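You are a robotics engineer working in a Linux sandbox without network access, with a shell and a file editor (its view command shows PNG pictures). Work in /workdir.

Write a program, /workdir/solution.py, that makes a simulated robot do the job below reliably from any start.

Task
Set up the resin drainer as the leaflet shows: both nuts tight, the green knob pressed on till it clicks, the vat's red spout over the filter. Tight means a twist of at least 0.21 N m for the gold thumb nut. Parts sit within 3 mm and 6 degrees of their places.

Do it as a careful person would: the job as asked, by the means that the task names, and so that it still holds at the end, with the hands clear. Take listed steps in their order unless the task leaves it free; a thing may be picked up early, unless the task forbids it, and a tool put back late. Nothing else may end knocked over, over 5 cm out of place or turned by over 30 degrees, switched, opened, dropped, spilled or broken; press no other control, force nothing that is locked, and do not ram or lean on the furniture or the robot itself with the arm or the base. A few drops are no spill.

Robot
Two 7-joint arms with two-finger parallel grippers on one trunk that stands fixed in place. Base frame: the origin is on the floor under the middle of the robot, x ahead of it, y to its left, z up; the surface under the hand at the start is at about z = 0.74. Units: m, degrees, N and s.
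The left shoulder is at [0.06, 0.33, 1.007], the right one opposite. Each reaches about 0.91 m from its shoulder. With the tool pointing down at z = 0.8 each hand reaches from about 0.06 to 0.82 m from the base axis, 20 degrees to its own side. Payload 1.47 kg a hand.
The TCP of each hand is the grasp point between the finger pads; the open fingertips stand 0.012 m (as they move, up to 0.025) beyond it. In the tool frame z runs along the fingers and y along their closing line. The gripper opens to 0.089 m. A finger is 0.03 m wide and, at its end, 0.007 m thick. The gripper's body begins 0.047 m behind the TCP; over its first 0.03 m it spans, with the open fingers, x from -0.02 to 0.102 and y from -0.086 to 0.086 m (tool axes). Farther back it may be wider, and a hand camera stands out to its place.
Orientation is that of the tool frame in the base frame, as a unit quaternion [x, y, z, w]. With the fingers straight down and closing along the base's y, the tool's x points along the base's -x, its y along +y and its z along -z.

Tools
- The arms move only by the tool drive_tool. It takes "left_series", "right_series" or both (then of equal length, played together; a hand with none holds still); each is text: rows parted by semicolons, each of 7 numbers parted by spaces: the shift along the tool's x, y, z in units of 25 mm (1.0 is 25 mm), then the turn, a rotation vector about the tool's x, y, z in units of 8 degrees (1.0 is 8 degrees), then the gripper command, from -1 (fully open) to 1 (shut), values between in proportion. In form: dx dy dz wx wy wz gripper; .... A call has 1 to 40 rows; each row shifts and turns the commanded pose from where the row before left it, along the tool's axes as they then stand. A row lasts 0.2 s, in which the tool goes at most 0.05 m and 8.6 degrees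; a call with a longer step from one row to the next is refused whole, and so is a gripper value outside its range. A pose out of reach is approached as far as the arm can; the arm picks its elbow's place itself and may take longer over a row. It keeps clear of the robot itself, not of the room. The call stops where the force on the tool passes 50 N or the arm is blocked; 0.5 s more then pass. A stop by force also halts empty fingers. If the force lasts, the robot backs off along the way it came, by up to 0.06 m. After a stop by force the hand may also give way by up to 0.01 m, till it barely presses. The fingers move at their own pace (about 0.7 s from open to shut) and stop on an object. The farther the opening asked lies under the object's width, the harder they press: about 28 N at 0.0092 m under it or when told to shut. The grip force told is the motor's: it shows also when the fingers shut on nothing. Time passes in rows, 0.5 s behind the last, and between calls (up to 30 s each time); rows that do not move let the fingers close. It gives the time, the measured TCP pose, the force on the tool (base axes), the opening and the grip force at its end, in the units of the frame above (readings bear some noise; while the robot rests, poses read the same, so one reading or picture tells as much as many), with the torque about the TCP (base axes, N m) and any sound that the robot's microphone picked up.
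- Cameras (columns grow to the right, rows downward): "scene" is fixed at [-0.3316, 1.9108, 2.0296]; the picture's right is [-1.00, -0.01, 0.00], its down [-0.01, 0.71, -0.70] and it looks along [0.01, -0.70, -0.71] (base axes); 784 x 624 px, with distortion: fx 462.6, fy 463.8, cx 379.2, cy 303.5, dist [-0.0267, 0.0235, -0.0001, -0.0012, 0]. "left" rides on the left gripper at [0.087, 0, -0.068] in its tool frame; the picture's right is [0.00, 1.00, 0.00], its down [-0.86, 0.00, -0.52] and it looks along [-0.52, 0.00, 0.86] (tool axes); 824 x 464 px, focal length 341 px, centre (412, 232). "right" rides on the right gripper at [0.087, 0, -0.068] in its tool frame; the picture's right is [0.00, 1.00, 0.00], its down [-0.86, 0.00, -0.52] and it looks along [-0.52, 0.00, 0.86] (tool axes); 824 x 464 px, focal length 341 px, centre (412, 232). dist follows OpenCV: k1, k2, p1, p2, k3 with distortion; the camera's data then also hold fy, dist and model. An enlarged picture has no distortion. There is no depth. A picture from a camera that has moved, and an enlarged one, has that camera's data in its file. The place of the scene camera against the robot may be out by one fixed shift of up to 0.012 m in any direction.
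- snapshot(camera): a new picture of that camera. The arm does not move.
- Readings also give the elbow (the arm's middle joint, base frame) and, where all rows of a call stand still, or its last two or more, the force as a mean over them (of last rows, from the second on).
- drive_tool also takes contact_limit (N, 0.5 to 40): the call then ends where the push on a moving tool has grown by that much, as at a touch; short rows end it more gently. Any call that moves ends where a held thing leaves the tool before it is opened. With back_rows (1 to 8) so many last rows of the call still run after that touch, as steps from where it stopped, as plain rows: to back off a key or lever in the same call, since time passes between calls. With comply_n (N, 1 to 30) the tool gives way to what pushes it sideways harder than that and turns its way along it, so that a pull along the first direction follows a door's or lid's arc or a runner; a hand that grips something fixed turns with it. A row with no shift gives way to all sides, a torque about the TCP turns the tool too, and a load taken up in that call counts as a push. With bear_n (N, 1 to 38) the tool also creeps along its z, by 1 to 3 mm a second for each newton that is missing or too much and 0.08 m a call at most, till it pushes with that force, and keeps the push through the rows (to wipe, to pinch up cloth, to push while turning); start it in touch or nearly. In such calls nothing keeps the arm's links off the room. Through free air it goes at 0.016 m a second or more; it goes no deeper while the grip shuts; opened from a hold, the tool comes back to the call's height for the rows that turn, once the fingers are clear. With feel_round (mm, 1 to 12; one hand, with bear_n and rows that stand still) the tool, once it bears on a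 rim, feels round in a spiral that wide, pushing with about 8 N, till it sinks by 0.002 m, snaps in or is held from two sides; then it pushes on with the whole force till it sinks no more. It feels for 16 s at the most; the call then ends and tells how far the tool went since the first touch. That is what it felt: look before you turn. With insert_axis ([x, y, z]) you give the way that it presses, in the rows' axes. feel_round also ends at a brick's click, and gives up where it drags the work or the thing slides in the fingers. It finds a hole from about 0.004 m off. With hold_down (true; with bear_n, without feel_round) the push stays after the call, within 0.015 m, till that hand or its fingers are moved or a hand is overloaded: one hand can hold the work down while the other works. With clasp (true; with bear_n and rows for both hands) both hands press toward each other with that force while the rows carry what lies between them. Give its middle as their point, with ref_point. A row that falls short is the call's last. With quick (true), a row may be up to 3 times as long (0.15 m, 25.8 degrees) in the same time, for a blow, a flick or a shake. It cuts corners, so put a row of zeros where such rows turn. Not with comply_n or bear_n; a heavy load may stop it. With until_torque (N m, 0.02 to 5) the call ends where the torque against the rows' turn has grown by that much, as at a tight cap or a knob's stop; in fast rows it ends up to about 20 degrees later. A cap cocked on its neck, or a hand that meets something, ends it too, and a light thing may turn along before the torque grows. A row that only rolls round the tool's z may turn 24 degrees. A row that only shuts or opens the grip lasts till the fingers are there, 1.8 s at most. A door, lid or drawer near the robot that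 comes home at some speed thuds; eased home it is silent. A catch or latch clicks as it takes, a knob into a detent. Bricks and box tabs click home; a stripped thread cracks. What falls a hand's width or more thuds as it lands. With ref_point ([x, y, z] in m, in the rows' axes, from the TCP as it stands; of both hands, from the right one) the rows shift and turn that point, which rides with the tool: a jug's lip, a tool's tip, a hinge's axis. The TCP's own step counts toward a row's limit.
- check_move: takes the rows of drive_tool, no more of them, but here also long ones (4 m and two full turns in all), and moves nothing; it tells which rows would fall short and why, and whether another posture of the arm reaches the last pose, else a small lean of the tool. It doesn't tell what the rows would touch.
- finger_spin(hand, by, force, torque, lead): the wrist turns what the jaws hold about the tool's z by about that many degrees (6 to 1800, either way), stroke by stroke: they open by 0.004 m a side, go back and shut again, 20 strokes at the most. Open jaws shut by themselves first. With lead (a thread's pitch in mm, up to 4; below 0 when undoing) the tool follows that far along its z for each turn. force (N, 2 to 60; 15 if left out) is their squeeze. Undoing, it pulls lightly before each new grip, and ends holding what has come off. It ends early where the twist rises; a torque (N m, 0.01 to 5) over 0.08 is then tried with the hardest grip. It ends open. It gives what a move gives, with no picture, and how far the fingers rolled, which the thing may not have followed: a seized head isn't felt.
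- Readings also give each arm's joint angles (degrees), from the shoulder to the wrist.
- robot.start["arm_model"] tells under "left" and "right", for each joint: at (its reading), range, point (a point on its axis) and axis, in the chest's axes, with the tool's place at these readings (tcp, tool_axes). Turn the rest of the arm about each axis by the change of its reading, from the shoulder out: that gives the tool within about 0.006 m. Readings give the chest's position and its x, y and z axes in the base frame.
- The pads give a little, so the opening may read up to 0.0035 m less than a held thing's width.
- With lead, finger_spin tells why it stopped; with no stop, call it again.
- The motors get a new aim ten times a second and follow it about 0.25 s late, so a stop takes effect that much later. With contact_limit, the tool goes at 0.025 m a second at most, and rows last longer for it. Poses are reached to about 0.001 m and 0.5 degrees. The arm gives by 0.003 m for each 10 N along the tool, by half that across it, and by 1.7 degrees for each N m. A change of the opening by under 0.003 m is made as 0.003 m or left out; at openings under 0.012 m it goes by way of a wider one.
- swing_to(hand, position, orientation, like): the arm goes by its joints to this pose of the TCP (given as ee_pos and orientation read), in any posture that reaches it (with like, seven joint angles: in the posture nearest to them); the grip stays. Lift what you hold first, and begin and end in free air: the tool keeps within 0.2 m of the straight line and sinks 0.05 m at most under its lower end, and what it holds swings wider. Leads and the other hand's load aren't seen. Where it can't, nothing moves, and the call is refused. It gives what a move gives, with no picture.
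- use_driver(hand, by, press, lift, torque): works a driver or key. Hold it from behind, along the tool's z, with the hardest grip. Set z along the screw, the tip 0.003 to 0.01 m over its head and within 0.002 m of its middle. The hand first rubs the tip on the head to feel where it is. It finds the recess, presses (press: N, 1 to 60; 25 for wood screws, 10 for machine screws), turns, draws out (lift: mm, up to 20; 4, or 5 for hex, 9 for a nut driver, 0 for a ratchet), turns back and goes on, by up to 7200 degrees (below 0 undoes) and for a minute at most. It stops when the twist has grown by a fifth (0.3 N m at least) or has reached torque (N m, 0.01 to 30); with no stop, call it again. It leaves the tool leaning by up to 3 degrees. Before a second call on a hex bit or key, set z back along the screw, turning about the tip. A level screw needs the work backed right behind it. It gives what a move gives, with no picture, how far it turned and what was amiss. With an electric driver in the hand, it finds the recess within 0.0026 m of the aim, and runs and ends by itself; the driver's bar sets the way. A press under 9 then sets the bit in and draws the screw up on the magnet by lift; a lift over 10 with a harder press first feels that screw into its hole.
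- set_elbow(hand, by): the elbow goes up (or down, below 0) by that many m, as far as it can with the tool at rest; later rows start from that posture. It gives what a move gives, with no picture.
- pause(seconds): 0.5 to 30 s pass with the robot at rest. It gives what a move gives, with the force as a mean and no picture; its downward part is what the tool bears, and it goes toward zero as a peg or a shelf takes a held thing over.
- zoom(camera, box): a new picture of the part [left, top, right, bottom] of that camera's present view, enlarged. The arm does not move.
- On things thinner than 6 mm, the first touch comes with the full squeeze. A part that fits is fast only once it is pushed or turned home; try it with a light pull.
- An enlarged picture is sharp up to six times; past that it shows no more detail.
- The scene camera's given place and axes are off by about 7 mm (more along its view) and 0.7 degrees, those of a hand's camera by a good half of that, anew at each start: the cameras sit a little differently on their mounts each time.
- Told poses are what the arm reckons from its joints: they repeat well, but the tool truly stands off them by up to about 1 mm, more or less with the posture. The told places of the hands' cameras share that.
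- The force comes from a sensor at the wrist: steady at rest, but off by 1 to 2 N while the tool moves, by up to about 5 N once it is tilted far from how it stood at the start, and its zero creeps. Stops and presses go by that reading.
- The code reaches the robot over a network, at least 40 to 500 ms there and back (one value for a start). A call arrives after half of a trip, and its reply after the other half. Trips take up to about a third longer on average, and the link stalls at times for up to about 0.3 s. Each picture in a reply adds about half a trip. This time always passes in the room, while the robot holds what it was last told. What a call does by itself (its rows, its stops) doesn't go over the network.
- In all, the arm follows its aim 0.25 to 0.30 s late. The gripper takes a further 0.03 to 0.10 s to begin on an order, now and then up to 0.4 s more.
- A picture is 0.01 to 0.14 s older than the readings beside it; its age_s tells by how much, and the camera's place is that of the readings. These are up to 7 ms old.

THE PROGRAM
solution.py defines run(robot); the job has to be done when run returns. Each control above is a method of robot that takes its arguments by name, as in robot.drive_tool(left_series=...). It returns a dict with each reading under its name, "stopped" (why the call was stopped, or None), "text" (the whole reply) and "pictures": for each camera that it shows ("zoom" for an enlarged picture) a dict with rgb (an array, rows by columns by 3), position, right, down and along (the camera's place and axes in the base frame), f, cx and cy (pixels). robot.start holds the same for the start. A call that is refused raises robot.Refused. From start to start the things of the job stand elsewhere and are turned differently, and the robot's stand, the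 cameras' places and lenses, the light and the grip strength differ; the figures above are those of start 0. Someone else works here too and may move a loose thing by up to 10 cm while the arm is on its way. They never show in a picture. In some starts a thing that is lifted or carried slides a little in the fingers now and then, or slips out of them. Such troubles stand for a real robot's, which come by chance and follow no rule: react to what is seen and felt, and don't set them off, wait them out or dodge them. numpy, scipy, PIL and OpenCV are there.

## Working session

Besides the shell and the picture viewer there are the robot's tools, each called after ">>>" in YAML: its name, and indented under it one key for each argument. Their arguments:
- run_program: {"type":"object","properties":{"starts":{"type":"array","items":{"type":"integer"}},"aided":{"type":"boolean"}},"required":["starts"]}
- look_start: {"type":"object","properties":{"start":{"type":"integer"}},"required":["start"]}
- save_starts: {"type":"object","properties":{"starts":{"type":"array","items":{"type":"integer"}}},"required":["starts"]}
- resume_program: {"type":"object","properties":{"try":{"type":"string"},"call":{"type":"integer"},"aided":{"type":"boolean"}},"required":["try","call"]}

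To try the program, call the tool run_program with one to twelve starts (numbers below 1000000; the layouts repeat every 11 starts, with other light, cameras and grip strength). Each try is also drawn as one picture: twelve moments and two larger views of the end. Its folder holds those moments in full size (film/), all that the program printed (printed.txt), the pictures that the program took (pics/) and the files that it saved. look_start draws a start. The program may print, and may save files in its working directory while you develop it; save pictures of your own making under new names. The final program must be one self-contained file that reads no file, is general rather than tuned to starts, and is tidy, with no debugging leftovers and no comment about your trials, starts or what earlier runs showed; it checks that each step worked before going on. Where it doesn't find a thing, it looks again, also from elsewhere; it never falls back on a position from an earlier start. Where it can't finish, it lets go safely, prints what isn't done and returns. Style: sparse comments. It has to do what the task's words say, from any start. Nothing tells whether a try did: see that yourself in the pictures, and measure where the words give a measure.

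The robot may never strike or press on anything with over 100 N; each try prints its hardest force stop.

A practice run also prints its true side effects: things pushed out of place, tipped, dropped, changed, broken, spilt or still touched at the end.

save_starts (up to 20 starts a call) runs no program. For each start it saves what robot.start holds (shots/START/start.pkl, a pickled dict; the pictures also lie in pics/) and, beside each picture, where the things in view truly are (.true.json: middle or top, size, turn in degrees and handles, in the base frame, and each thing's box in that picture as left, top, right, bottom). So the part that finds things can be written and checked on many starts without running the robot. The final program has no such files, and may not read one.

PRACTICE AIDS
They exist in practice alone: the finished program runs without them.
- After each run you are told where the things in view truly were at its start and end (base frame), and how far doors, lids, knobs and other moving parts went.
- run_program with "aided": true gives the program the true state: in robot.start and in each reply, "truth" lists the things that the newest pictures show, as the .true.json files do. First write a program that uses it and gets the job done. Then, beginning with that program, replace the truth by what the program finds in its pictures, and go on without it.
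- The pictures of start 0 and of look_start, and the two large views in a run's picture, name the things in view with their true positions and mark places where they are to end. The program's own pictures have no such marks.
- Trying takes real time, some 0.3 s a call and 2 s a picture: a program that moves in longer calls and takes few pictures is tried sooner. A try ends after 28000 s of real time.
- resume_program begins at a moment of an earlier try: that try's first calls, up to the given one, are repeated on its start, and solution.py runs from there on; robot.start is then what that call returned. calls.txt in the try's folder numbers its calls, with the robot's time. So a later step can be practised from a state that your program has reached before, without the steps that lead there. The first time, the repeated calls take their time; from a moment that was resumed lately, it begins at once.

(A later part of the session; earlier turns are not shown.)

```bash
cd /workdir; cat src/m_job.py
```

```text
# ---------------------------------------------------------------- the job

TIGHT = 0.25
FASTENED = ("knob", "nut1", "nut2")


class Job(Worker):
    def __init__(self, robot):
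        super().__init__(robot)
        self.fast, self.checked = set(), {}

    def done(self, name):
        return name in self.world.placed and (name in self.fast or name not in FASTENED)

    def next_part(self):
        return next((name for name in ORDER if not self.done(name)), None)

    def fetch(self, transfer, fixed=()):
        """Clear the way for a transfer, or if it is clear take the part. Tells whether it is in the hand."""
        name, pick = transfer.name, transfer.pick
        if transfer.blockers:
            self.set_aside(min(transfer.blockers, key=ORDER.index), (*fixed, name))
            return False
        key = (kind(name), pick.hand, pick.grip)
        self.tactics.shunned[key] = self.tactics.shunned.get(key, 0) + 0.5
        self.fast.discard(name)
        self.pick(name, pick)
        return True

    def set_aside(self, name, fixed=(), transfer=None):
        transfer = transfer or self.tactics.to_spot(name, fixed)
        if not transfer:
            self.world.lose(name, self.world.poses[name])
            raise Trouble(f"the {kind(name)} can't be taken where it seems to be")
        if self.fetch(transfer, fixed):
            self.set_down(alike(name, transfer.goal))

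    def boxed_in(self, name):
        """A later part that could not be taken any more once this one is in place."""
        world, tactics = self.world, self.tactics
        others = [later for later in world.loose() if later != name]
        for later in others:
            if apart(self.checked.get(later, np.eye(4)), world.poses[later]) > 0.01:
                if tactics.reachable(later, *tactics.future(later)):
                    self.checked[later] = world.poses[later]
                elif (not tactics.reachable(later, {**world.poses, name: world.seat(name)}, others)
                      and tactics.reachable(later, world.poses, world.loose())):
                    return later

    def install(self, name):
        world, tactics = self.world, self.tactics
        twin = kind(name) + "2"
        if twin != name and twin in world.loose():
            first = tactics.to_seat(name)
            world.swap(name, twin)
            if cheapest([first, tactics.to_seat(name)]) is first:
                world.swap(name, twin)
        early = self.boxed_in(name)
        if early:
            return self.set_aside(early)
        direct = tactics.to_seat(name)
        if not direct or direct.cost > 6:
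            staged = tactics.to_spot(name, limit=direct.cost - 3 if direct else np.inf)
            if staged or not direct:
                return self.set_aside(name, (), staged)
        if self.fetch(direct):
            self.rig.heard = ""
            self.insert()

    def press_knob(self):
        rig, world = self.rig, self.world
        way = self.tactics.press(world.poses["knob"] @ mm(z=19))
        if not way:
            raise Trouble("the knob can't be pressed from any side")
        offset = inverse(world.poses["knob"]) @ way.pose
        self.travel(way.hand, way.joints, 0.0)
        self.look(way.hand, "base", "roll", "knob")
        goal = world.poses["knob"] @ offset
        rig.drive(way.hand, shift(0, 0, 0.005) @ goal, contact_limit=5)
        for force in (16, 26, 34, 40):
            rig.drive(way.hand, shift(0, 0, -0.03) @ goal, speed=0.008, contact_limit=force)
            if rig.clicked():
                self.fast.add("knob")
                break
        rig.drive(way.hand, way.go.poses(goal, 1), speed=0.06)
        if "knob" not in self.fast:
            raise Trouble("the knob has not clicked")
        self.confirm(way.hand, "knob")

    def screw(self, name):
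        """Run a nut down stroke by stroke, then tighten it while reading the twist."""
        rig, world = self.rig, self.world
        way, sweep = self.tactics.wrench(name)
        if not way:
            raise Trouble("the nut can't be turned from any side")
        hand, grip = way.hand, way.grip
        world.poses[name] = shift(*world.poses[name][:3, 3])
        way.pose = shift(*(world.poses[name] - world.seat(name))[:3, 3]) @ way.pose
        offset = inverse(world.poses[name]) @ way.pose
        self.reach(name, way)
        try:
            turned = 0.0
            while turned < 4000:
                nut, rest = world.poses[name], world.seat(name)[2, 3]
                rig.drive(hand, nut @ offset, speed=0.02)
                rig.jaws(hand, grip.width - 0.015)
                if abs(rig.opening(hand) - grip.width) > 0.003:
                    raise Trouble("the fingers did not close properly on the nut")
                sink = min(LEAD * sweep / 360, max(0.0, nut[2, 3] - rest))
                went, firm = rig.circle(hand, nut[:3, 3], -sweep, -sink, until_torque=0.12)
                rig.jaws(hand, grip.loose)
                if firm:
                    more, twist_now = self.tighten(hand, grip, nut[:3, 3], sweep + went)
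                    went += more
                    if twist_now >= TIGHT:
                        self.fast.add(name)
                        break
                turned -= went
                rig.circle(hand, nut[:3, 3], -went, 0.0)
                world.poses[name] = shift(0, 0, sink * went / sweep) @ nut
                self.look(hand, "cradle", name)
            else:
                raise Trouble("the nut does not get tight")
        finally:
            rig.jaws(hand, grip.loose)
            rig.drive(hand, way.go.poses(rig.tool(hand), 1), speed=0.06)
        world.poses[name] = world.seat(name)
        self.confirm(hand, name)

    def tighten(self, hand, grip, centre, room):
        """Turn on in small steps. Tells the turn, and the twist: what the reading falls by as the jaws open."""
        rig, went = self.rig, 0.0
        zero = reading = rig.twist_about(hand, centre)
        rig.jaws(hand, grip.width - 0.015)
        while reading - zero < TIGHT + 0.035 and room + went > 2 and went > -60:
            went += rig.circle(hand, centre, -min(room + went, 7 if went and reading - zero < 0.1 else 3), 0.0, step=2)[0]
            reading = rig.twist_about(hand, centre)
        rig.jaws(hand, grip.loose)
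        return went, reading - rig.twist_about(hand, centre)

    def step(self):
        """Do the next thing that needs doing."""
        world, name = self.world, self.next_part()
        if self.held:
            self.put_away()
        elif world.lost:
            self.search(min(world.lost, key=SEARCH_ORDER.index))
        elif name not in world.placed:
            self.install(name)
        elif name == "knob":
            self.press_knob()
        else:
            self.screw(name)

    def work(self):
        mishaps = {}
        self.survey()
        while self.next_part():
            name = self.next_part()
            try:
                self.step()
                mishaps[name] = mishaps.get(name, 0) + 0.3
            except Trouble as trouble:
                print(f"{trouble}; trying again")
                mishaps[name] = mishaps.get(name, 0) + (0.5 if isinstance(trouble, Moved) else 1)
            if mishaps[name] > 12:
                return

    def finish(self):
        """Let go of whatever is held and bring the hands clear."""
        for action in [self.put_away] * bool(self.held) + [lambda hand=hand: self.park(hand) for hand in HANDS]:
            try:
                action()
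            except Trouble as trouble:
                print(trouble)


def run(robot):
    job = Job(robot)
    try:
        job.work()
    finally:
        job.finish()
        missing = [name for name in ORDER if not job.done(name)]
        print("Not done: " + ", ".join(missing) if missing else "The drainer is set up.")
```

```bash
cd /workdir; cat src/i_fit.py src/j_world.py
```

```text
# ---------------------------------------------------------------- fitting shapes to pictures

UNITS = np.array([0.001] * 3 + [np.pi / 180] * 3)


class Guess:
    """A thing's pose and its slack: mm along, then degrees about, the axes of a frame."""

    def __init__(self, name, pose, slack, about=None):
        self.name, self.part, self.pose = name, part(name), pose
        about = shift(*pose[:3, 3]) if about is None else about
        self.origin, self.moved = about[:3, 3].copy(), np.zeros(6)
        self.basis = np.kron(np.eye(2), about[:3, :3]) * slack * UNITS
        if self.part.round:
            axis = pose[:3, 2]
            if np.linalg.norm(np.cross(axis, self.origin - pose[:3, 3])) < 0.005:
                self.basis[3:] -= np.outer(axis, axis) @ self.basis[3:]
        self.outlines, self.doubt = [], np.eye(6)

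    def nudge(self, step):
        move = self.basis @ step
        self.pose = shift(*self.origin) @ twist(move) @ shift(*-self.origin) @ self.pose
        self.origin, self.moved = self.origin + move[:3], self.moved + step

    def trace(self, views, others):
        outlines = (Outline(view, self.part.mesh, self.pose, others) for view in views if view.faces(self.part.mesh, self.pose))
        self.outlines = [outline for outline in outlines if len(outline.local) >= 8]

    def search(self):
        """Try a grid over the three freedoms that show most, and go to where the edges lie best."""
        if not self.outlines:
            return
        lever = np.hstack([np.ones(3), np.full(3, 0.7 * self.part.mesh.radius)])
        for outline in self.outlines:
            outline.scan(self.pose, 3 * np.linalg.norm(self.basis * lever[:, None], 2))
        slopes = [outline.jacobian(self.origin) @ self.basis for outline in self.outlines]
        stacked = np.concatenate(slopes)
        gains, ways = np.linalg.svd(stacked / np.sqrt(len(stacked)), full_matrices=False)[1:]
        pitch = max(1.0, (np.prod(np.maximum(5 * gains[:3], 1.5)) / 6000) ** (1 / 3))
        ticks = [np.arange(-int(2.5 * gain / pitch), int(2.5 * gain / pitch) + 1) * pitch / max(gain, 1e-6)
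                 for gain in gains[:3]]
        steps = np.stack(np.meshgrid(*ticks), -1).reshape(-1, 3) @ ways[:3]
        total, skip = np.zeros(len(steps)), len(stacked) // 900 + 1
        for outline, slope in zip(self.outlines, slopes):
            merit = cv2.GaussianBlur(outline.merit()[::skip], (9, 1), 0.6 * pitch)
            at = np.clip(steps @ slope[::skip].T + outline.pixels + 0.5, 0, 2 * outline.pixels).astype(np.int32)
            total += merit[np.arange(len(merit)), at].sum(1)
        self.nudge(steps[(total * skip / len(stacked) - 0.004 * ((steps + self.moved) ** 2).sum(1)).argmax()])

    def support(self, rival=None):
        """The share of the visible outline that lies on edges; with a rival, only where the two differ."""
        hits = [np.zeros(0 if rival is None else 3)]
        for outline in self.outlines:
            outline.scan(self.pose, 0.002)
            offset, weight = outline.nearest()
            near = 1.0 + 0.0006 * outline.scale
            counts = near > 0
            if rival:
                counts = np.abs(((apply(rival.pose, outline.local) - outline.world) * outline.slope).sum(1)) > 1.3 * near
            hits.append((weight * (np.abs(offset) < near))[counts])
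        hits = np.concatenate(hits)
        return hits.sum() / max(len(hits), 1)

    def error(self, point):
        """How far a point of the thing may still be off, in m."""
        arm = apply(self.pose, np.array([point]))[0] - self.origin
        moves = self.basis[:3] + np.cross(self.basis[3:].T, arm).T
        return np.sqrt(np.trace(moves @ self.doubt @ moves.T))


def settle(guesses, reaches, lenses=()):
    """Least squares on the edges, for the guesses and for the mounts of the lenses."""
    mount_slack = np.array([4, 4, 4, 0.5, 0.5, 0.5]) * UNITS
    size = 6 * (len(guesses) + len(lenses))
    for reach in reaches:
        rows, offsets, weights, noises = [np.zeros((0, size))], [[]], [[]], [[]]
        for k, guess in enumerate(guesses):
            for outline in guess.outlines:
                outline.scan(guess.pose, reach)
                offset, weight = outline.nearest()
                row = np.zeros((len(offset), size // 6, 6))
                row[:, k] = outline.jacobian(guess.origin) @ guess.basis
                if outline.view.lens in lenses:
                    camera = outline.view.camera
                    row[:, len(guesses) + lenses.index(outline.view.lens)] = (
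                        -outline.jacobian(camera[:3, 3]) @ np.kron(np.eye(2), camera[:3, :3]) * mount_slack)
                rows.append(row.reshape(-1, size))
                offsets.append(offset)
                weights.append(weight * min(0.5, np.sqrt(12 / len(offset))))
                noises.append(np.hypot(0.4, max(0.0003, reach / 8) * outline.scale))
        rows, offsets, weights, noises = (np.concatenate(v) for v in (rows, offsets, weights, noises))
        rows, offsets = rows / noises[:, None], offsets / noises
        moved = np.concatenate([guess.moved for guess in guesses] + [
            np.concatenate([lens.mount[:3, 3], turn_between(np.eye(4), lens.mount)]) / mount_slack for lens in lenses])
        step = np.zeros(size)
        for _ in range(4):
            weighted = rows.T * (weights / (1 + (offsets - rows @ step) ** 2 / 3) ** 1.5)
            doubt = np.linalg.inv(weighted @ rows + np.eye(size))
            step = doubt @ (weighted @ offsets - moved)
        for k, guess in enumerate(guesses):
            guess.nudge(step[6 * k:6 * k + 6])
            guess.doubt = doubt[6 * k:6 * k + 6, 6 * k:6 * k + 6]
        for lens, change in zip(lenses, step.reshape(-1, 6)[len(guesses):]):
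            lens.mount = lens.mount @ twist(change * mount_slack)


def fit(guess, views, others, first=0.002):
    guess.trace(views, others)
    guess.search()
    guess.trace(views, others)
    settle([guess], (first, 0.002, 0.0015))
    return guess


def tint(name, pose, views, others):
    """Of the thing's visible surface: the shares in its own colours and in the bench's, and its size in points."""
    thing, own, bench = part(name), [], []
    for view in views:
        points = apply(pose, thing.skin[((view.eye(pose) - thing.skin) * thing.facing).sum(1) > 0.3 * np.linalg.norm(view.eye(pose))])
        uv, depth = view.project(points)
        uv = uv[view.inside(uv, 1) & (depth > 0.03) & ~view.hidden(points, others)]
        where = tuple(uv.round().astype(int).T[::-1])
        own.append(view.colour(thing.colours, where))
        bench.append(view.colour(("bench",), where))
    own, bench = np.concatenate(own), np.concatenate(bench)
    return (own.mean(), bench.mean(), len(own)) if len(own) else (0.0, 0.0, 0)


def spout_shows(pose, views, others):
    """Whether there is red where the vat, lying so, has its spout: from 0 to 1."""
    points = apply(pose, SPOUT + np.mgrid[-0.009:0.009:5j, -0.003:0.003:3j, 0:0:1j].reshape(3, -1).T)
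    red = [0.0]
    for view in views:
        uv = view.project(points)[0]
        uv = uv[view.inside(uv, 1) & ~view.hidden(points, others + [(PARTS["vat"].mesh, pose)])]
        if len(uv) > 5:
            red.append(view.colour(("red", "pink", "orange"), tuple(uv.round().astype(int).T[::-1])).mean())
    return min(1.0, 2 * max(red))


# ---------------------------------------------------------------- finding things by their colour

CORNER, CELL, CELLS = np.array([0.1, -0.9]), 0.005, (210, 360)


class Ballot:
    """The pictures' votes on where in space a colour is, known things left out."""

    def __init__(self, views, colours, known):
        self.views, self.sheets = views, []
        for view in views:
            valid = 1 - view.cover(view.screens, view.arm)
            for name, pose in known.items():
                if view.faces(part(name).mesh, pose):
                    cover = view.cover([(part(name).mesh, pose)])
                    valid *= 1 - cover * (1 if name == "leaflet" else view.colour(part(name).colours))
            vote = 0.65 * view.colour(colours) + 0.35 * (1 - view.colour(("bench",))) * (colours != ("bench",))
            self.sheets.append(np.dstack([vote * valid, valid]))

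    def level(self, z):
        votes = sum(view.plan(sheet, z, CORNER, CELL, CELLS) for view, sheet in zip(self.views, self.sheets))
        return (votes[..., 0] / (votes[..., 1] + 0.4)).astype(np.float32)

    def candidates(self, name, rest, allowed, count):
        """The places where the thing's shape, resting so, holds most votes: (score, pose)."""
        thing = part(name)
        points = apply(rest, thing.mesh.points)
        low, high = points[:, 2].min(), points[:, 2].max()
        layers = int(np.clip((high - low) / 0.012, 2, 5))
        heights = low + (np.arange(layers) + 0.5) / layers * (high - low)
        half = int(np.hypot(*points[:, :2].T).max() / CELL) + 5
        grid = np.mgrid[-half:half + 1, -half:half + 1].reshape(2, -1).T * CELL
        solid = Obstacle(thing.solids, rest)
        gaps = np.array([solid.gaps(np.column_stack([grid, np.full(len(grid), z), np.zeros(len(grid))])[:, None])
                         for z in heights]).reshape(layers, 2 * half + 1, -1)
        body = (gaps < 0.001).astype(np.float32)
        around = cv2.floodFill((gaps.min(0) < 0.004).astype(np.uint8), None, (0, 0), 2)[1] == 2
        halo = around & (gaps.min(0) < 0.018)
        kernels = (body / body.sum() - halo / halo.sum() / layers).astype(np.float32)
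        levels = [self.level(BENCH + z) for z in heights]
        upright = abs(rest[2, 2]) > 0.999
        yaws = [0] if thing.round and upright else np.arange(0, 360, 7.5 if half > 20 else 15)
        scores = np.array([allowed * sum(
            cv2.filter2D(level, -1, cv2.warpAffine(kernel, cv2.getRotationMatrix2D((half, half), yaw, 1), kernel.shape))
            for level, kernel in zip(levels, kernels)) for yaw in yaws])
        found = []
        for _ in range(count):
            k, i, j = np.unravel_index(scores.argmax(), scores.shape)
            found.append((scores[k, i, j], shift(*CORNER + np.array([i, j]) * CELL, BENCH) @ rot_z(yaws[k]) @ rest))
            near = max(4, half // 3)
            scores[np.abs(wrap(np.array(yaws) - yaws[k])) < 50, max(i - near, 0):i + near, max(j - near, 0):j + near] = 0
        return found
# ---------------------------------------------------------------- what stands where

SEARCH_ORDER = ("leaflet", "cradle", "base", "block", "vat", "post1", "post2", "scraper", "funnel", "knob", "cap",
                "filter", "spindle", "roll", "bottle", "nut1", "nut2")
BRIGHT = ("cap", "scraper", "funnel", "filter", "knob", "cradle")
STEADY, FLOORS = ("cap", "knob", "nut", "vat"), {None: 0, "base": 14, "block": 34}
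IN_BLOCK = {"post": [mm(*at, 6) for at in BLOCK_HOLES], "scraper": [mm(104, -26, 6)]}


class World:
    """poses: the things that are not in a hand. on: what carries them. lost: where a missing thing last was."""

    def __init__(self):
        self.poses, self.on, self.lost, self.placed, self.fallen = {}, {}, {}, set(), set()
        self.low, self.high = np.array([0.22, -0.55]), np.array([1.015, 0.5])

    def room(self):
        """The bench, the walls behind and beside it, and space for what is not found yet."""
        solids = [box(840, 1700, 700, 740, (620, 0)), box(100, 2000, 0, 2000, (self.high[0] * 1000 + 50, 0)),
                  box(2000, 100, 0, 2000, (600, self.low[1] * 1000 - 50))]
        if "leaflet" not in self.poses:
            solids.append(box(300, 800, 700, 1020, (900, -400)))
        if not self.poses:
            solids.append(box(820, 1500, 700, 950, (620, 0)))
        return solids + [(pose @ at, size) for name, pose in self.lost.items()
                         if pose is not None and name not in self.fallen for at, size in part(name).solids]

    def bodies(self, *without):
        return [(part(name).mesh, pose) for name, pose in self.poses.items() if name not in without]

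    def loose(self):
        return [name for name in self.poses if name in SEATS and name not in self.placed]

    def seat(self, name):
        parent = SEATS[name].parent
        return (self.poses[parent] if parent in self.placed or parent == "base" else self.seat(parent)) @ SEATS[name].at

    def entry(self, name):
        """The pose to lower a part to, so that it meets the mouth of its seat."""
        seat, depth = self.seat(name), SEATS[name].depth
        if name == "vat":
            return seat @ mm(0, 3.5)
        if name == "cradle":
            a, b = (apply(self.poses[post], STUD[None])[0] for post in ("post1", "post2"))
            return shift(*(a + b)[:2] / 2, seat[2, 3]) @ rot_z(np.degrees(np.arctan2(*(b - a)[1::-1])))
        if kind(name) == "nut":
            return shift(*apply(self.poses["post" + name[-1]], STUD[None])[0, :2], seat[2, 3] + THREAD)
        return shift(*(seat @ shift(0, 0, depth))[:2, 3], seat[2, 3]) @ rot_z(heading(self.poses["base"]))

    def under(self, name):
        """What a part rests on, from the base up."""
        if name == "base":
            return []
        posts = ["post1", "post2"] if name == "cradle" else ["post" + name[-1]] if kind(name) == "nut" else []
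        return self.under(SEATS[name].parent)[:1 if kind(name) in ("nut", "vat") else 3] + [SEATS[name].parent] + posts

    def sits(self, name):
        off = inverse(self.seat(name)) @ self.poses[name]
        highest = 0.0035 + THREAD * (kind(name) == "nut")
        return np.linalg.norm(off[:2, 3]) < 0.005 and -0.004 < off[2, 3] < highest and lean(off) < 6

    def move(self, name, pose):
        change = pose @ inverse(self.poses[name])
        for rider in [rider for rider, carrier in self.on.items() if carrier == name]:
            self.move(rider, change @ self.poses[rider])
        self.poses[name] = pose

    def take(self, name):
        self.on.pop(name, None)
        self.placed.discard(name)
        return self.poses.pop(name, None)

    def lose(self, name, pose):
        for rider in [rider for rider, carrier in self.on.items() if carrier == name]:
            self.lose(rider, self.poses[rider])
        self.take(name)
        self.lost[name] = pose

    def swap(self, a, b):
        for table in (self.poses, self.on, self.lost):
            table.update({{a: b, b: a}[name]: table.pop(name) for name in {a, b} if name in table})

    def measure_bench(self, views):
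        green = cv2.morphologyEx((Ballot(views, ("bench",), {}).level(BENCH) > 0.3).astype(np.uint8),
                                 cv2.MORPH_OPEN, np.ones((3, 3), np.uint8))
        labels, stats = cv2.connectedComponentsWithStats(green)[1:3]
        top = labels == 1 + stats[1:, cv2.CC_STAT_AREA].argmax()
        rows, columns = np.flatnonzero(top.sum(1) > 30), np.flatnonzero(top.sum(0) > 30)
        self.low, self.high = (CORNER + np.array([rows[k], columns[k]]) * CELL for k in (0, -1))

    def judge(self, guess, views):
        """How well the fitted thing explains the pictures: about 1 if it is there, under 0.5 if not."""
        others = self.bodies(guess.name)
        own, bench, seen = tint(guess.name, guess.pose, views, others)
        if kind(guess.name) == "post":
            return guess.support() + 0.2 * (1 - bench)
        score = (guess.support() + 0.2) * min(1.0, 0.3 + 1.4 * own) * (1 - bench) * min(1.0, seen / 12)
        return score * (0.75 + 0.25 * spout_shows(guess.pose, views, others)) if guess.name == "vat" else score

    def overlaps(self, name, pose):
        balls = skin_balls(name, pose)[:, None]
        return any((Obstacle(part(known).solids, at).gaps(balls) < -0.005).mean() > 0.1 for known, at in self.poses.items())

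    def taken(self, name, pose):
        return any(kind(known) == kind(name) and apart(at, pose) < 0.015 for known, at in self.poses.items())

    def guesses(self, name, views, near):
        """Groups of places to try a thing at, the likeliest first: (what would carry it, handicap, guesses)."""
        thing, last = part(name), self.lost.get(name)
        parent = SEATS[name].parent if name in SEATS else None
        if last is not None and (parent in self.placed or parent == "base" and parent in self.poses):
            seats = shift(0, 0, np.linspace(0, THREAD, 3 if kind(name) == "nut" else 1)) @ self.seat(name)
            yield parent, 0.0, [Guess(name, seat, (2, 2, 2, 1.5, 1.5, 2), seat) for seat in seats]
        if kind(name) in IN_BLOCK and "block" in self.poses:
            places = [self.poses["block"] @ turn @ at for turn in rot_z([0, 180]) for at in IN_BLOCK[kind(name)]]
            yield "block", 0.0, [Guess(name, pose, (1.5, 1.5, 0, 1.5, 1.5, 2), pose) for pose in places]
        cells = CORNER + np.stack(np.mgrid[:CELLS[0], :CELLS[1]], -1) * CELL
        allowed = ((cells > self.low + 0.01) & (cells < self.high - 0.01)).all(2)
        if near is not None:
            allowed &= np.linalg.norm(cells - near[:2], axis=2) < 0.16
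        ballot, slack = Ballot(views, thing.colours, self.poses), max(6, 90 * thing.mesh.radius)
        for floor, height in FLOORS.items():
            if floor and not (name in self.fallen and floor in self.poses):
                continue
            within = allowed.copy()
            if floor:
                local = apply(inverse(self.poses[floor]), np.dstack([cells, np.zeros(CELLS)]))
                within &= (np.abs(local[..., :2]) < part(floor).solids[0][1][:2]).all(2)
            for k, rest in enumerate(thing.rests if within.any() else ()):
                places = [pose for score, pose in ballot.candidates(name, mm(z=height) @ rest, within, 8) if score > 0.1]
                if name == "vat":
                    places = [pose @ rot_z(turn) for pose in places[:3] for turn in (0, 180)]
                handicap = 0.0 if k == 0 else 0.03 if name in self.fallen else 0.3 if kind(name) in STEADY else 0.06
                yield None, handicap, [Guess(name, pose, (slack, slack, 0, 0, 0, 4), shift(*middle(name, pose)))
                                       for pose in places]

    def find(self, name, views, near=None, enough=0.6):
        """Look for a thing anywhere on the bench, or round near. Notes its pose if it is found."""
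        self.take(name)
        best, found, others = enough, None, self.bodies()
        for carrier, handicap, group in self.guesses(name, views, near):
            for guess in group:
                if best < 0.97 and (carrier or not self.overlaps(name, guess.pose)):
                    score = self.judge(fit(guess, views, others, 0.004), views) - handicap
                    if score > best and not (carrier and self.taken(name, guess.pose)):
                        best, found = score, (guess, carrier)
            if best > (0.97 if name in self.fallen else 0.85):
                break
        if not found:
            return 0.0
        guess, self.on[name] = found
        self.poses[name] = guess.pose
        if name in self.fallen and not self.on[name]:
            askew = fit(Guess(name, guess.pose, (3, 3, 3, 6, 6, 6), shift(*middle(name, guess.pose))), views, others)
            if askew.support() > guess.support() + 0.12:
                self.poses[name] = askew.pose
        self.lost.pop(name, None)
        self.fallen.discard(name)
        if self.on[name] not in (None, "block") and self.sits(name):
            self.placed.add(name)
        return best

    def follow(self, name, views, keep=False):
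        """Find a thing anew that may have left its place, and tell whether it has.

        With keep, it stays where it was unless it is seen better elsewhere."""
        old, carrier = self.poses[name], self.on.get(name)
        stays = Guess(name, old, (0, 0, 0, 0, 0, 0))
        stays.trace(views, self.bodies(name))
        score = self.judge(stays, views)
        if self.find(name, views, middle(name, old), max(0.8, score + 0.05)):
            new, self.poses[name] = self.poses[name], old
            moved = not alike_within(name, old, new, 0.006)
            self.move(name, new if moved else old)
            return moved
        if keep or score > 0.75:
            self.poses[name], self.on[name] = old, carrier
            return False
        self.lose(name, old)
        return True

    def refit(self, name, views, slack=None):
        """Fit a known thing anew. Tells how well it fits: 0 if it is not there, None if too little of it shows."""
        pose, others = self.poses[name], self.bodies(name)
        if name in self.placed:
            pose = pose if slack or kind(name) in ("nut", "knob") else self.seat(name)
            guess = Guess(name, pose, slack or SEATS[name].play, pose)
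        elif self.on.get(name) == "block":
            guess = Guess(name, pose, slack or (1, 1, 0, 1, 1, 1.5), pose)
        else:
            turn = min(4.0, 0.15 / part(name).mesh.radius)
            guess = Guess(name, pose, slack or (2.5, 2.5, 0, 0, 0, turn), shift(*middle(name, pose)))
        fit(guess, views, others)
        own, bench, seen = tint(name, guess.pose, views, others)
        if sum(len(outline.local) for outline in guess.outlines) < 25:
            return None
        support = guess.support()
        coloured = seen < 8 or kind(name) == "post" or (bench < 0.35 and (own > 0.25 or support > 0.7))
        if support < 0.33 or not coloured:
            return 0.0
        self.move(name, guess.pose)
        return support

    def gone(self, name, views):
        """Whether bare bench, or nothing of its bright colour, shows where the thing should be."""
        own, bench, seen = tint(name, self.poses[name], views, self.bodies(name))
        return seen >= 15 and (own < 0.1 if name in BRIGHT else kind(name) != "post" and bench > 0.5)

    @staticmethod
    def finger_guess(views):
        """The open fingers, which stand out where the brightest of several pictures is taken."""
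        first, brightest = views[0], np.max([view.rgb for view in views], axis=(0, 3))
        dark = np.percentile(brightest[380:], 15)
        flat = np.clip((brightest - dark) * 2 + 120, 120, 220).astype(np.uint8)
        view = View(dict(first.picture, rgb=np.dstack([flat] * 3)), first.lens, first.tool, WIDEST, first.arm[:0])
        view.screens = []
        for slack in (6, 3, 0.5):
            guess = fit(Guess("fingers", view.tool, (slack, slack, slack, 0, 0, 0), view.tool), [view], [], 0.003)
            view.lens.mount = inverse(view.told) @ view.tool @ inverse(guess.pose) @ view.camera
        guess = Guess("fingers", view.tool, (0.15, 0.15, 0.15, 0, 0, 0), view.tool)
        guess.trace([view], [])
        return guess

    def calibrate(self, views, fingers, names):
        """Fit a camera's mount to its own fingers and to the things that it saw from several sides."""
        guesses = [Guess(name, self.poses[name], (4, 4, 0, 0, 0, 2)) for name in names]
        for reaches in ((0.005, 0.004, 0.003), (0.002, 0.002, 0.0015)):
            for guess in guesses:
                guess.trace(views, self.bodies(guess.name))
            settle(guesses + [fingers], reaches, [views[0].lens])

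    def survey(self, views):
        groups = [[view for view in views if view.lens is lens] for lens in {view.lens: 0 for view in views}]
        fingers = [self.finger_guess(group) for group in groups]
        self.measure_bench(views)
        for names, enough in ((SEARCH_ORDER[:5], 0.3), (SEARCH_ORDER, 0.6)):
            for name in names:
                self.find(name, views, enough=0.3 if name == "leaflet" else enough)
            for group, guess in zip(groups, fingers):
                self.calibrate(group, guess, [name for name in SEARCH_ORDER[1:5] if name in self.poses])
        self.lost = {name: None for name in SEARCH_ORDER[1:] if name not in self.poses}
        for name in self.loose():
            if lean(self.poses[name]) > 10:
                self.lose(name, self.poses[name])
```

```bash
cd /workdir; cat src/k_tactics.py src/g_plan.py
```

```text
# ---------------------------------------------------------------- which hand, which grip, by way of where

STEPS = (("cap", "scraper"), ("bottle", "spindle"), ("funnel", "roll"), ("filter", "knob"), ("post1", "post2"),
         ("cradle",), ("nut1", "nut2"), ("vat",))
ORDER = [name for step in STEPS for name in step]
HOVER = 0.018
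YAWS = np.arange(0, 360, 15.0)


class Transfer:
    """One hand takes a part by one grip and brings it to a goal."""

    def __init__(self, name, pick, put, goal, cost):
        self.name, self.pick, self.put, self.goal, self.cost = name, pick, put, goal, cost
        self.blockers = pick.blockers | put.blockers


def cheapest(options):
    return min((option for option in options if option), key=lambda option: option.cost, default=None)


class Tactics:
    def __init__(self, rig, world):
        self.rig, self.world, self.shunned, self.parked = rig, world, {}, {}

    def planner(self, hand, poses=None):
        poses = self.world.poses if poses is None else poses
        return Planner(self.rig, hand, self.world.room(), poses, self.parked.get(other(hand)))

    def choose_parking(self):
        for hand, side in zip(HANDS, (1, -1)):
            poses = np.concatenate([shift(x, side * y, 1.16) @ hand_down(YAWS) for x, y in ((0.27, 0.4), (0.33, 0.34))])
            way = self.planner(hand).way(poses, Stroke(), Stroke(), travel=0.2, costs=np.repeat([0, 0.6], len(YAWS)))
            self.parked[hand] = way.joints if way else self.rig.joints(hand)

    def pick(self, planner, name, pose, grip, movable=()):
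        load, touched = skin_balls(name, inverse(grip.pose)), planner.touching(name, pose, 0.002)
        lift = Stroke(Z * max(0.05, HOVER + SEATS[name].depth * (SEATS[name].parent in touched)), 0, grip.width, load)
        way = None
        for come in (Stroke(back=0.07, opening=grip.wide), Stroke(Z * 0.065, 0.015, grip.wide, cost=0.3)):
            if not way or way.cost > 1.5:
                way = cheapest([way, planner.way(alike(name, pose) @ grip.pose, come, lift, name, touched, movable)])
        if way:
            way.grip = grip
            way.cost += grip.cost + self.shunned.get((kind(name), planner.hand, grip), 0)
        return way

    def put(self, planner, name, in_hand, grip, goals, depth, movable=()):
        come, way = Stroke(Z * (depth + HOVER), 0, grip.width, skin_balls(name, in_hand)), None
        touched = planner.touching(name, goals[0], 0.004) if depth else []
        for go in (Stroke(back=0.06, opening=grip.loose), Stroke(Z * 0.055, 0.005, grip.loose, cost=0.3)):
            if not way or way.cost > 1.5:
                way = cheapest([way, planner.way(goals @ inverse(in_hand), come, go, None, touched, movable)])
        return way

    def transfer(self, name, poses, goals, depth, movable, picks=None, limit=np.inf):
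        """The cheapest transfer of a part, among things that stand at poses, to one of the goals."""
        picks, best = {} if picks is None else picks, None
        rest = {known: pose for known, pose in poses.items() if known != name}
        planners = {hand: (self.planner(hand, poses), self.planner(hand, rest)) for hand in HANDS}
        for grip in sorted(part(name).grips, key=lambda grip: grip.cost):
            for hand, (before, after) in planners.items():
                if grip.cost + 0.4 > limit:
                    return best
                if (hand, grip) not in picks:
                    picks[hand, grip] = self.pick(before, name, poses[name], grip, movable)
                pick = picks[hand, grip]
                if pick and pick.cost + 0.2 < limit:
                    after.now = pick.joints
                    put = self.put(after, name, inverse(grip.pose), grip, goals, depth, movable)
                    if put and pick.cost + put.cost < limit:
                        best = Transfer(name, pick, put, goals[put.index], pick.cost + put.cost)
                        limit = best.cost
        return best

    def future(self, name):
        """How things will stand when it is the part's turn, and which of them will still be loose."""
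        before = [earlier for earlier in ORDER[:ORDER.index(name)] if earlier not in self.world.placed]
        poses = {**self.world.poses, **{earlier: self.world.seat(earlier) for earlier in before}}
        return poses, [loose for loose in self.world.loose() if loose not in before and loose != name]

    def to_seat(self, name, pose=None, limit=np.inf):
        poses, movable = self.future(name)
        poses[name] = poses[name] if pose is None else pose
        return self.transfer(name, poses, alike(name, self.world.seat(name)), SEATS[name].depth, movable, None, limit)

    def reachable(self, name, poses, movable):
        planners = [self.planner(hand, poses) for hand in HANDS]
        movable = [loose for loose in movable if loose != name]
        return any(self.pick(planner, name, poses[name], grip, movable) for grip in part(name).grips for planner in planners)

    def press(self, top):
        """A way to bring the tips of the shut fingers down on a point."""
        tilts = np.array(MILD)
        tips = [Grip(0, 0, tilt, beyond=15 / np.tan(np.radians(abs(tilt) or 90))).pose for tilt in tilts]
        poses = np.concatenate([shift(*top[:3, 3]) @ rot_z(YAWS) @ pose for pose in tips])
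        stroke, costs = Stroke(Z * 0.04, 0.0, 0.0), np.repeat(np.abs(tilts) / 15, len(YAWS))
        return cheapest(self.planner(hand).way(poses, stroke, stroke, "knob", ["roll", "spindle"], costs=costs)
                        for hand in HANDS)

    def wrench(self, name):
        """A way to take hold of a nut, and the angle that the hand can then turn it clockwise."""
        seat, best = self.world.seat(name), (np.inf, None, 0)
        for grip in part(name).grips[:len(MILD)]:
            for hand in HANDS:
                if grip.cost + 0.8 < best[0]:
                    way, sweep = self.planner(hand, {**self.world.poses, name: seat}).sweep(shift(*seat[:3, 3]), grip, name)
                    if way and way.cost + grip.cost + 300 / sweep < best[0]:
                        way.grip, best = grip, (way.cost + grip.cost + 300 / sweep, way, sweep)
        return best[1:]

    def spots(self, name, near, count=7):
        """Free places on the bench, best first."""
        world = self.world
        grid = np.mgrid[0.29:0.72:0.02, -0.44:0.45:0.02].reshape(2, -1).T
        gap = np.minimum(grid[:, 0] - world.low[0] + 0.04, grid[:, 1] - world.low[1] - 0.03)
        for known, pose in world.poses.items():
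            if known != name:
                points = apply(pose, part(known).skin)
                room = np.linalg.norm(grid[:, None] - points[:, :2], axis=2) - 0.15 * (points[:, 2] - BENCH)
                gap = np.minimum(gap, room.min(1) - 0.03 * (known == "base"))
        gap -= 0.8 * part(name).mesh.radius
        score = np.minimum(gap, 0.08) - 0.1 * np.abs(grid[:, 0] - 0.42) - 0.04 * np.linalg.norm(grid - near[:2], axis=1)
        score[gap < 0.0] = -np.inf
        while count and np.isfinite(score.max()):
            spot, count = grid[score.argmax()], count - 1
            score[np.linalg.norm(grid - spot, axis=1) < 0.09] = -np.inf
            yield spot

    @staticmethod
    def resting(name, spot, rest):
        """The poses in which the part may lie so on that spot."""
        poses = shift(*spot, BENCH) @ rot_z(YAWS) @ shift(*-middle(name, rest)[:2]) @ rest
        return poses if abs(rest[2, 2]) > 0.99 else np.concatenate([alike(name, pose)[::2] for pose in poses[::2]])

    def to_spot(self, name, fixed=(), limit=np.inf):
        """The cheapest transfer to a free place from which the part can go on to its seat."""
        world, picks, best, tried = self.world, {}, None, 0
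        movable = [loose for loose in world.loose() if loose != name and loose not in fixed]
        for rest in part(name).rests[name == "scraper":]:
            for spot in self.spots(name, middle(name, world.poses[name])):
                first = self.transfer(name, world.poses, self.resting(name, spot, rest), 0, movable, picks, limit - 1)
                second = first and self.to_seat(name, first.goal, limit - first.cost)
                if second:
                    first.cost += second.cost
                    best, limit, tried = first, first.cost, tried + 1
                if tried >= 2 or (best and best.cost < 4):
                    return best
            if best:
                break
        return best

    def viewpoint(self, point, seen_from=(), distance=0.3, hands=HANDS):
        """A way to bring a camera to where it sees the point, from another side than before."""
        poses = np.concatenate([hand_down(YAWS[::2], pitch) for pitch in (10, -10, -25, -40, -55)])
        poses = shift(*point) @ poses @ shift(*-(EYE + GAZE * distance))
        eyes = apply(poses, EYE[None])[:, 0]
        rays = point + (eyes - point)[:, None] * np.linspace(0.15, 1, 16)[:, None]
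        rays = np.concatenate([rays, np.full(rays.shape[:2] + (1,), 0.004)], 2)
        costs = np.where(poses[:, 2, 3] < BENCH + 0.2, np.inf, 1.5 * (1 - unit(eyes - point)[:, 2]))
        for eye in seen_from:
            costs += 3 * np.maximum(0, unit(eyes - point) @ unit(eye - point) - 0.6)
        ways = []
        for hand in hands:
            planner = self.planner(hand)
            hidden = np.min(list(planner.gaps(rays, ["room"]).values()), axis=0, initial=1) < 0
            stay = Stroke(opening=self.rig.opening(hand))
            ways.append(planner.way(poses, stay, stay, costs=costs + 2 * hidden))
        return cheapest(ways)
# ---------------------------------------------------------------- planning

HOME = np.array([15.0, -25.0, 0.0, 120.0, 0.0, 80.0, 0.0])


class Stroke:
    """A straight move to or from a working pose, with the jaws' opening and what they hold."""

    def __init__(self, world=(0, 0, 0), back=0.0, opening=WIDEST, load=None, cost=0.0):
        self.world, self.back, self.opening, self.load, self.cost = np.array(world, float), back, opening, load, cost

    def poses(self, working, share):
        return shift(*self.world * share) @ working @ shift(0, 0, -self.back * share)

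    def shares(self, step):
        return np.linspace(0, 1, int((np.linalg.norm(self.world) + self.back) / step) + 2)


class Way:
    """How one hand comes to a working pose and leaves it."""

    def __init__(self, hand, index, pose, come, go, joints, cost, blockers):
        self.hand, self.index, self.pose, self.come, self.go = hand, index, pose, come, go
        self.joints, self.cost, self.blockers = joints, cost, blockers
        self.grip = None


class Planner:
    """Plans for one hand among the things as they stand now."""

    def __init__(self, rig, hand, room, poses, mate=None):
        self.hand, self.chain, self.now = hand, rig.chain[hand], rig.joints(hand)
        self.things = {name: Obstacle(part(name).solids, pose) for name, pose in poses.items()}
        self.things["room"] = Obstacle(room)
        self.trunk = trunk(rig.chain.values())
        self.mate = rig.balls(other(hand), mate, 3)

    def gaps(self, balls, skip=()):
        return {name: thing.gaps(balls) for name, thing in self.things.items() if name not in skip}

    def touching(self, name, pose, within):
        return [known for known, gap in self.gaps(skin_balls(name, pose)[None], [name]).items() if gap[0] < within]

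    def own_gap(self, arm, hand):
        """Gap of an arm and its hand to the rest of the robot."""
        both = np.concatenate([arm[:, 1:], hand], 1)
        return np.minimum.reduce([self.trunk.gaps(both), ball_gaps(both, self.mate) - 0.02,
                                  ball_gaps(hand, arm[:, :5])])

    def hand_gaps(self, poses, stroke, work, touched):
        """Gaps of the gripper and its load along a stroke; the fingers may reach round the work."""
        along = np.stack([stroke.poses(poses, share) for share in stroke.shares(0.012)], 1)
        balls = gripper_balls(stroke.opening)
        gaps = self.gaps(carried(along, balls).reshape(len(poses), -1, 4), [work])
        if stroke.load is not None:
            swept = carried(along[:, ::2], stroke.load).reshape(len(poses), -1, 4)
            for name, gap in self.gaps(swept, ["room", work, *touched]).items():
                gaps[name] = np.minimum(gaps[name], gap)
        elif work in self.things:
            gaps[work] = self.things[work].gaps(carried(along, balls).reshape(len(poses), -1, 4)) + 0.0075
        return gaps

    def posture_cost(self, q, travel):
        elbow = self.chain.links(q)[1][:, 2, 3] - self.chain.shoulder[2]
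        return (np.maximum(0, 30 - self.chain.room(q)) / 25 + np.maximum(0, 55 - q[:, 3]) / 30
                + np.maximum(0, 0.1 - elbow) * 4 + np.abs(q - HOME)[:, :6].sum(1) / 700
                + travel * np.abs(q - self.now).max(1) / 250)

    def way(self, poses, come, go, work=None, touched=(), movable=(), travel=1.0, costs=0.0):
        """The best way to one of the poses, or None. Things in movable may stand in it, at a price."""
        def price(gaps):
            total = np.zeros(len(next(iter(gaps.values()))))
            for name, gap in gaps.items():
                total += np.where(gap < 0, 4.0 if name in movable else np.inf, 0)
            near = [gap for name, gap in gaps.items() if name not in ("room", work, *touched)]
            return total + np.clip(1 - np.min(near, axis=0, initial=1) / 0.015, 0, 1)

        index = np.flatnonzero(np.linalg.norm(poses[:, :3, 3] - self.chain.shoulder, axis=1) < 0.91)
        if not len(index):
            return None
        inward, outward = (self.hand_gaps(poses[index], stroke, work, touched) for stroke in (come, go))
        gaps = {name: np.minimum(inward.get(name, 1), outward.get(name, 1)) for name in {*inward, *outward}}
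        cost = price(gaps) + (np.zeros(len(poses)) + costs)[index]
        free = np.flatnonzero(np.isfinite(cost))
        if not len(free):
            return None
        k, q = self.chain.solve(poses[index[free]], step=7.0, margin=10.0)
        k = free[k]
        cost = cost[k] + self.posture_cost(q, travel)
        order = np.argsort(cost)
        for batch in np.split(order, [40, 200, 800, 2400])[:4]:
            if not len(batch):
                break
            working, total = poses[index[k[batch]]], cost[batch]
            arms, ends, sound = [], [], np.ones(len(batch), bool)
            for stroke in (come, go):
                at = q[batch]
                for share in stroke.shares(0.03):
                    at, left = self.chain.follow(at, stroke.poses(working, share), 3 if share else 0)
                    links = self.chain.links(at)
                    arms.append(arm_balls(links))
                    sound &= (left < 5e-4) & (self.chain.room(at) > 8) & (at[:, 3] > 29)
                    sound &= self.own_gap(arms[-1], carried(links[3], gripper_balls(stroke.opening)[:14])) > 0.005
                ends.append(at)
            arm_gaps = {name: gap - 0.004 for name, gap in self.gaps(np.concatenate(arms, 1)).items()}
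            total = np.where(sound, total + price(arm_gaps), np.inf)
            best = total.argmin()
            if np.isfinite(total[best]):
                j = k[batch[best]]
                blockers = {name for name in movable if name in gaps and min(gaps[name][j], arm_gaps[name][best]) < 0}
                return Way(self.hand, index[j], working[best], come, go, ends[0][best],
                           total[best] + come.cost + go.cost, blockers)
        return None

    def sweep(self, centre, grip, work):
        """The way to where the hand can turn a gripped thing farthest clockwise about the upright, and that angle."""
        step, stroke = 7.5, Stroke(back=0.05, opening=grip.loose)
        poses = centre @ rot_z(-np.arange(0, 360, step)) @ grip.pose
        free = np.min(list(self.hand_gaps(poses, stroke, work, ()).values()), axis=0) > -0.0005
        k, q = self.chain.solve(poses, step=7.0, margin=13.0)
        k, q = k[free[k]], q[free[k]]
        alive, at, sweeps = np.arange(len(k)), q.copy(), np.zeros(len(k))
        for count in range(45):
            index, left = (k[alive] + count) % len(poses), 0.0
            if grip.tilt:
                at, left = self.chain.follow(at, poses[index], 2)
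            else:
                at[:, 6] += step * self.chain.sign[6] * (count > 0)
            sound = free[index] & (left < 5e-4) & (self.chain.room(at) > 12) & (at[:, 3] > 36)
            if count % 3 == 0 and sound.any():
                links = self.chain.links(at)
                sound &= self.own_gap(arm_balls(links), carried(links[3], gripper_balls(grip.loose)[:14])) > 0.005
                sound &= np.min(list(self.gaps(arm_balls(links)).values()), axis=0) > 0.004
            alive, at = alive[sound], at[sound]
            sweeps[alive] = count * step
            if not len(alive):
                break
        if not len(k) or sweeps.max() < 40:
            return None, 0
        cost = self.posture_cost(q, 0.5)
        for j in np.argsort(cost + 300 / np.maximum(sweeps, 1))[:20]:
            at, left = q[j:j + 1], 0.0
            for share in stroke.shares(0.02):
                at, left = self.chain.follow(at, stroke.poses(poses[k[j:j + 1]], share), 3)
            if left[0] < 5e-4 and self.chain.room(at[0]) > 8 and sweeps[j] >= 40:
                return Way(self.hand, k[j], poses[k[j]], stroke, stroke, at[0], cost[j], set()), sweeps[j]
        return None, 0

    def clearance(self, q, opening, load):
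        """Least gap of the whole arm at each posture."""
        links = self.chain.links(q)
        arm, balls = arm_balls(links), gripper_balls(opening)
        hand = carried(links[3], balls if load is None else np.concatenate([balls, load[::2]]))
        own = self.own_gap(arm, np.concatenate([hand[:, :14], hand[:, 14::6]], 1))
        return np.minimum(np.min(list(self.gaps(np.concatenate([arm, hand], 1)).values()), axis=0), own + 0.02)

    def route(self, goal, opening, load, seed=0):
        """Postures that lead to goal along free straight lines in joint space, or None."""
        ends = np.array([self.now, goal])
        end_tools, end_gaps = self.chain.tool(ends), self.clearance(ends, opening, load)

        def free(a, b):
            q = a + (b - a) * np.linspace(0, 1, int(np.linalg.norm(b - a) / 1.2) + 2)[:, None]
            for some in (q[::8], q):
                tools = self.chain.tool(some)[:, :3, 3]
                away = np.linalg.norm(tools[:, None] - end_tools[:, :3, 3], axis=2)
                needed = np.minimum(0.028, (np.minimum(end_gaps, 0.012) - 0.002 + 0.15 * away).min(1))
                if (self.clearance(some, opening, load) < needed).any():
                    return False
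            return True

        rng, nodes, known = np.random.default_rng(seed), ends, {}
        for attempt in range(7):
            if attempt:
                more = self.detours(ends, end_tools, attempt, rng)
                nodes = np.concatenate([nodes, more[self.clearance(more, opening, load) > 0.028]])
            length = np.abs(nodes[:, None] - nodes).max(2) + 0.3 * np.linalg.norm(nodes[:, None] - nodes, axis=2) + 45
            for _ in range(40):
                for (i, j), good in known.items():
                    length[i, j] = length[j, i] = length[i, j] if good else np.inf
                before = dijkstra(length, indices=1, return_predecessors=True)[1]
                if before[0] < 0:
                    break
                path = [0]
                while path[-1] != 1:
                    path.append(before[path[-1]])
                for leg in zip(path, path[1:]):
                    if leg not in known:
                        known[leg] = free(*nodes[list(leg)])
                    if not known[leg]:
                        break
                else:
                    return nodes[path[1:]]
        return None

    def detours(self, ends, tools, attempt, rng):
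        """Postures to go by: the ends raised and drawn in, then more and more scattered ones."""
        share = rng.random((12 * attempt, 1))
        q = np.concatenate([np.repeat(ends, 8, axis=0), ends[0] * (1 - share) + ends[1] * share])
        q[16:] += rng.normal(0, 8 * (attempt - 1), q[16:].shape)
        start = self.chain.tool(q)
        inward = unit((self.chain.shoulder - start[:, :3, 3]) * [1, 1, 0])
        step = inward * rng.uniform(0, 0.07 * attempt, (len(q), 1)) + Z * rng.uniform(0.03, 0.2, (len(q), 1))
        step[16:, 2] = np.maximum(0, BENCH + rng.uniform(0.25, 0.5, len(q) - 16) - start[16:, 2, 3])
        for share in np.linspace(0.25, 1, 4):
            q = self.chain.follow(q, shift(*step.T * share) @ start, 2)[0]
        return q[(self.chain.room(q) > 10) & (q[:, 3] > 35)]
```

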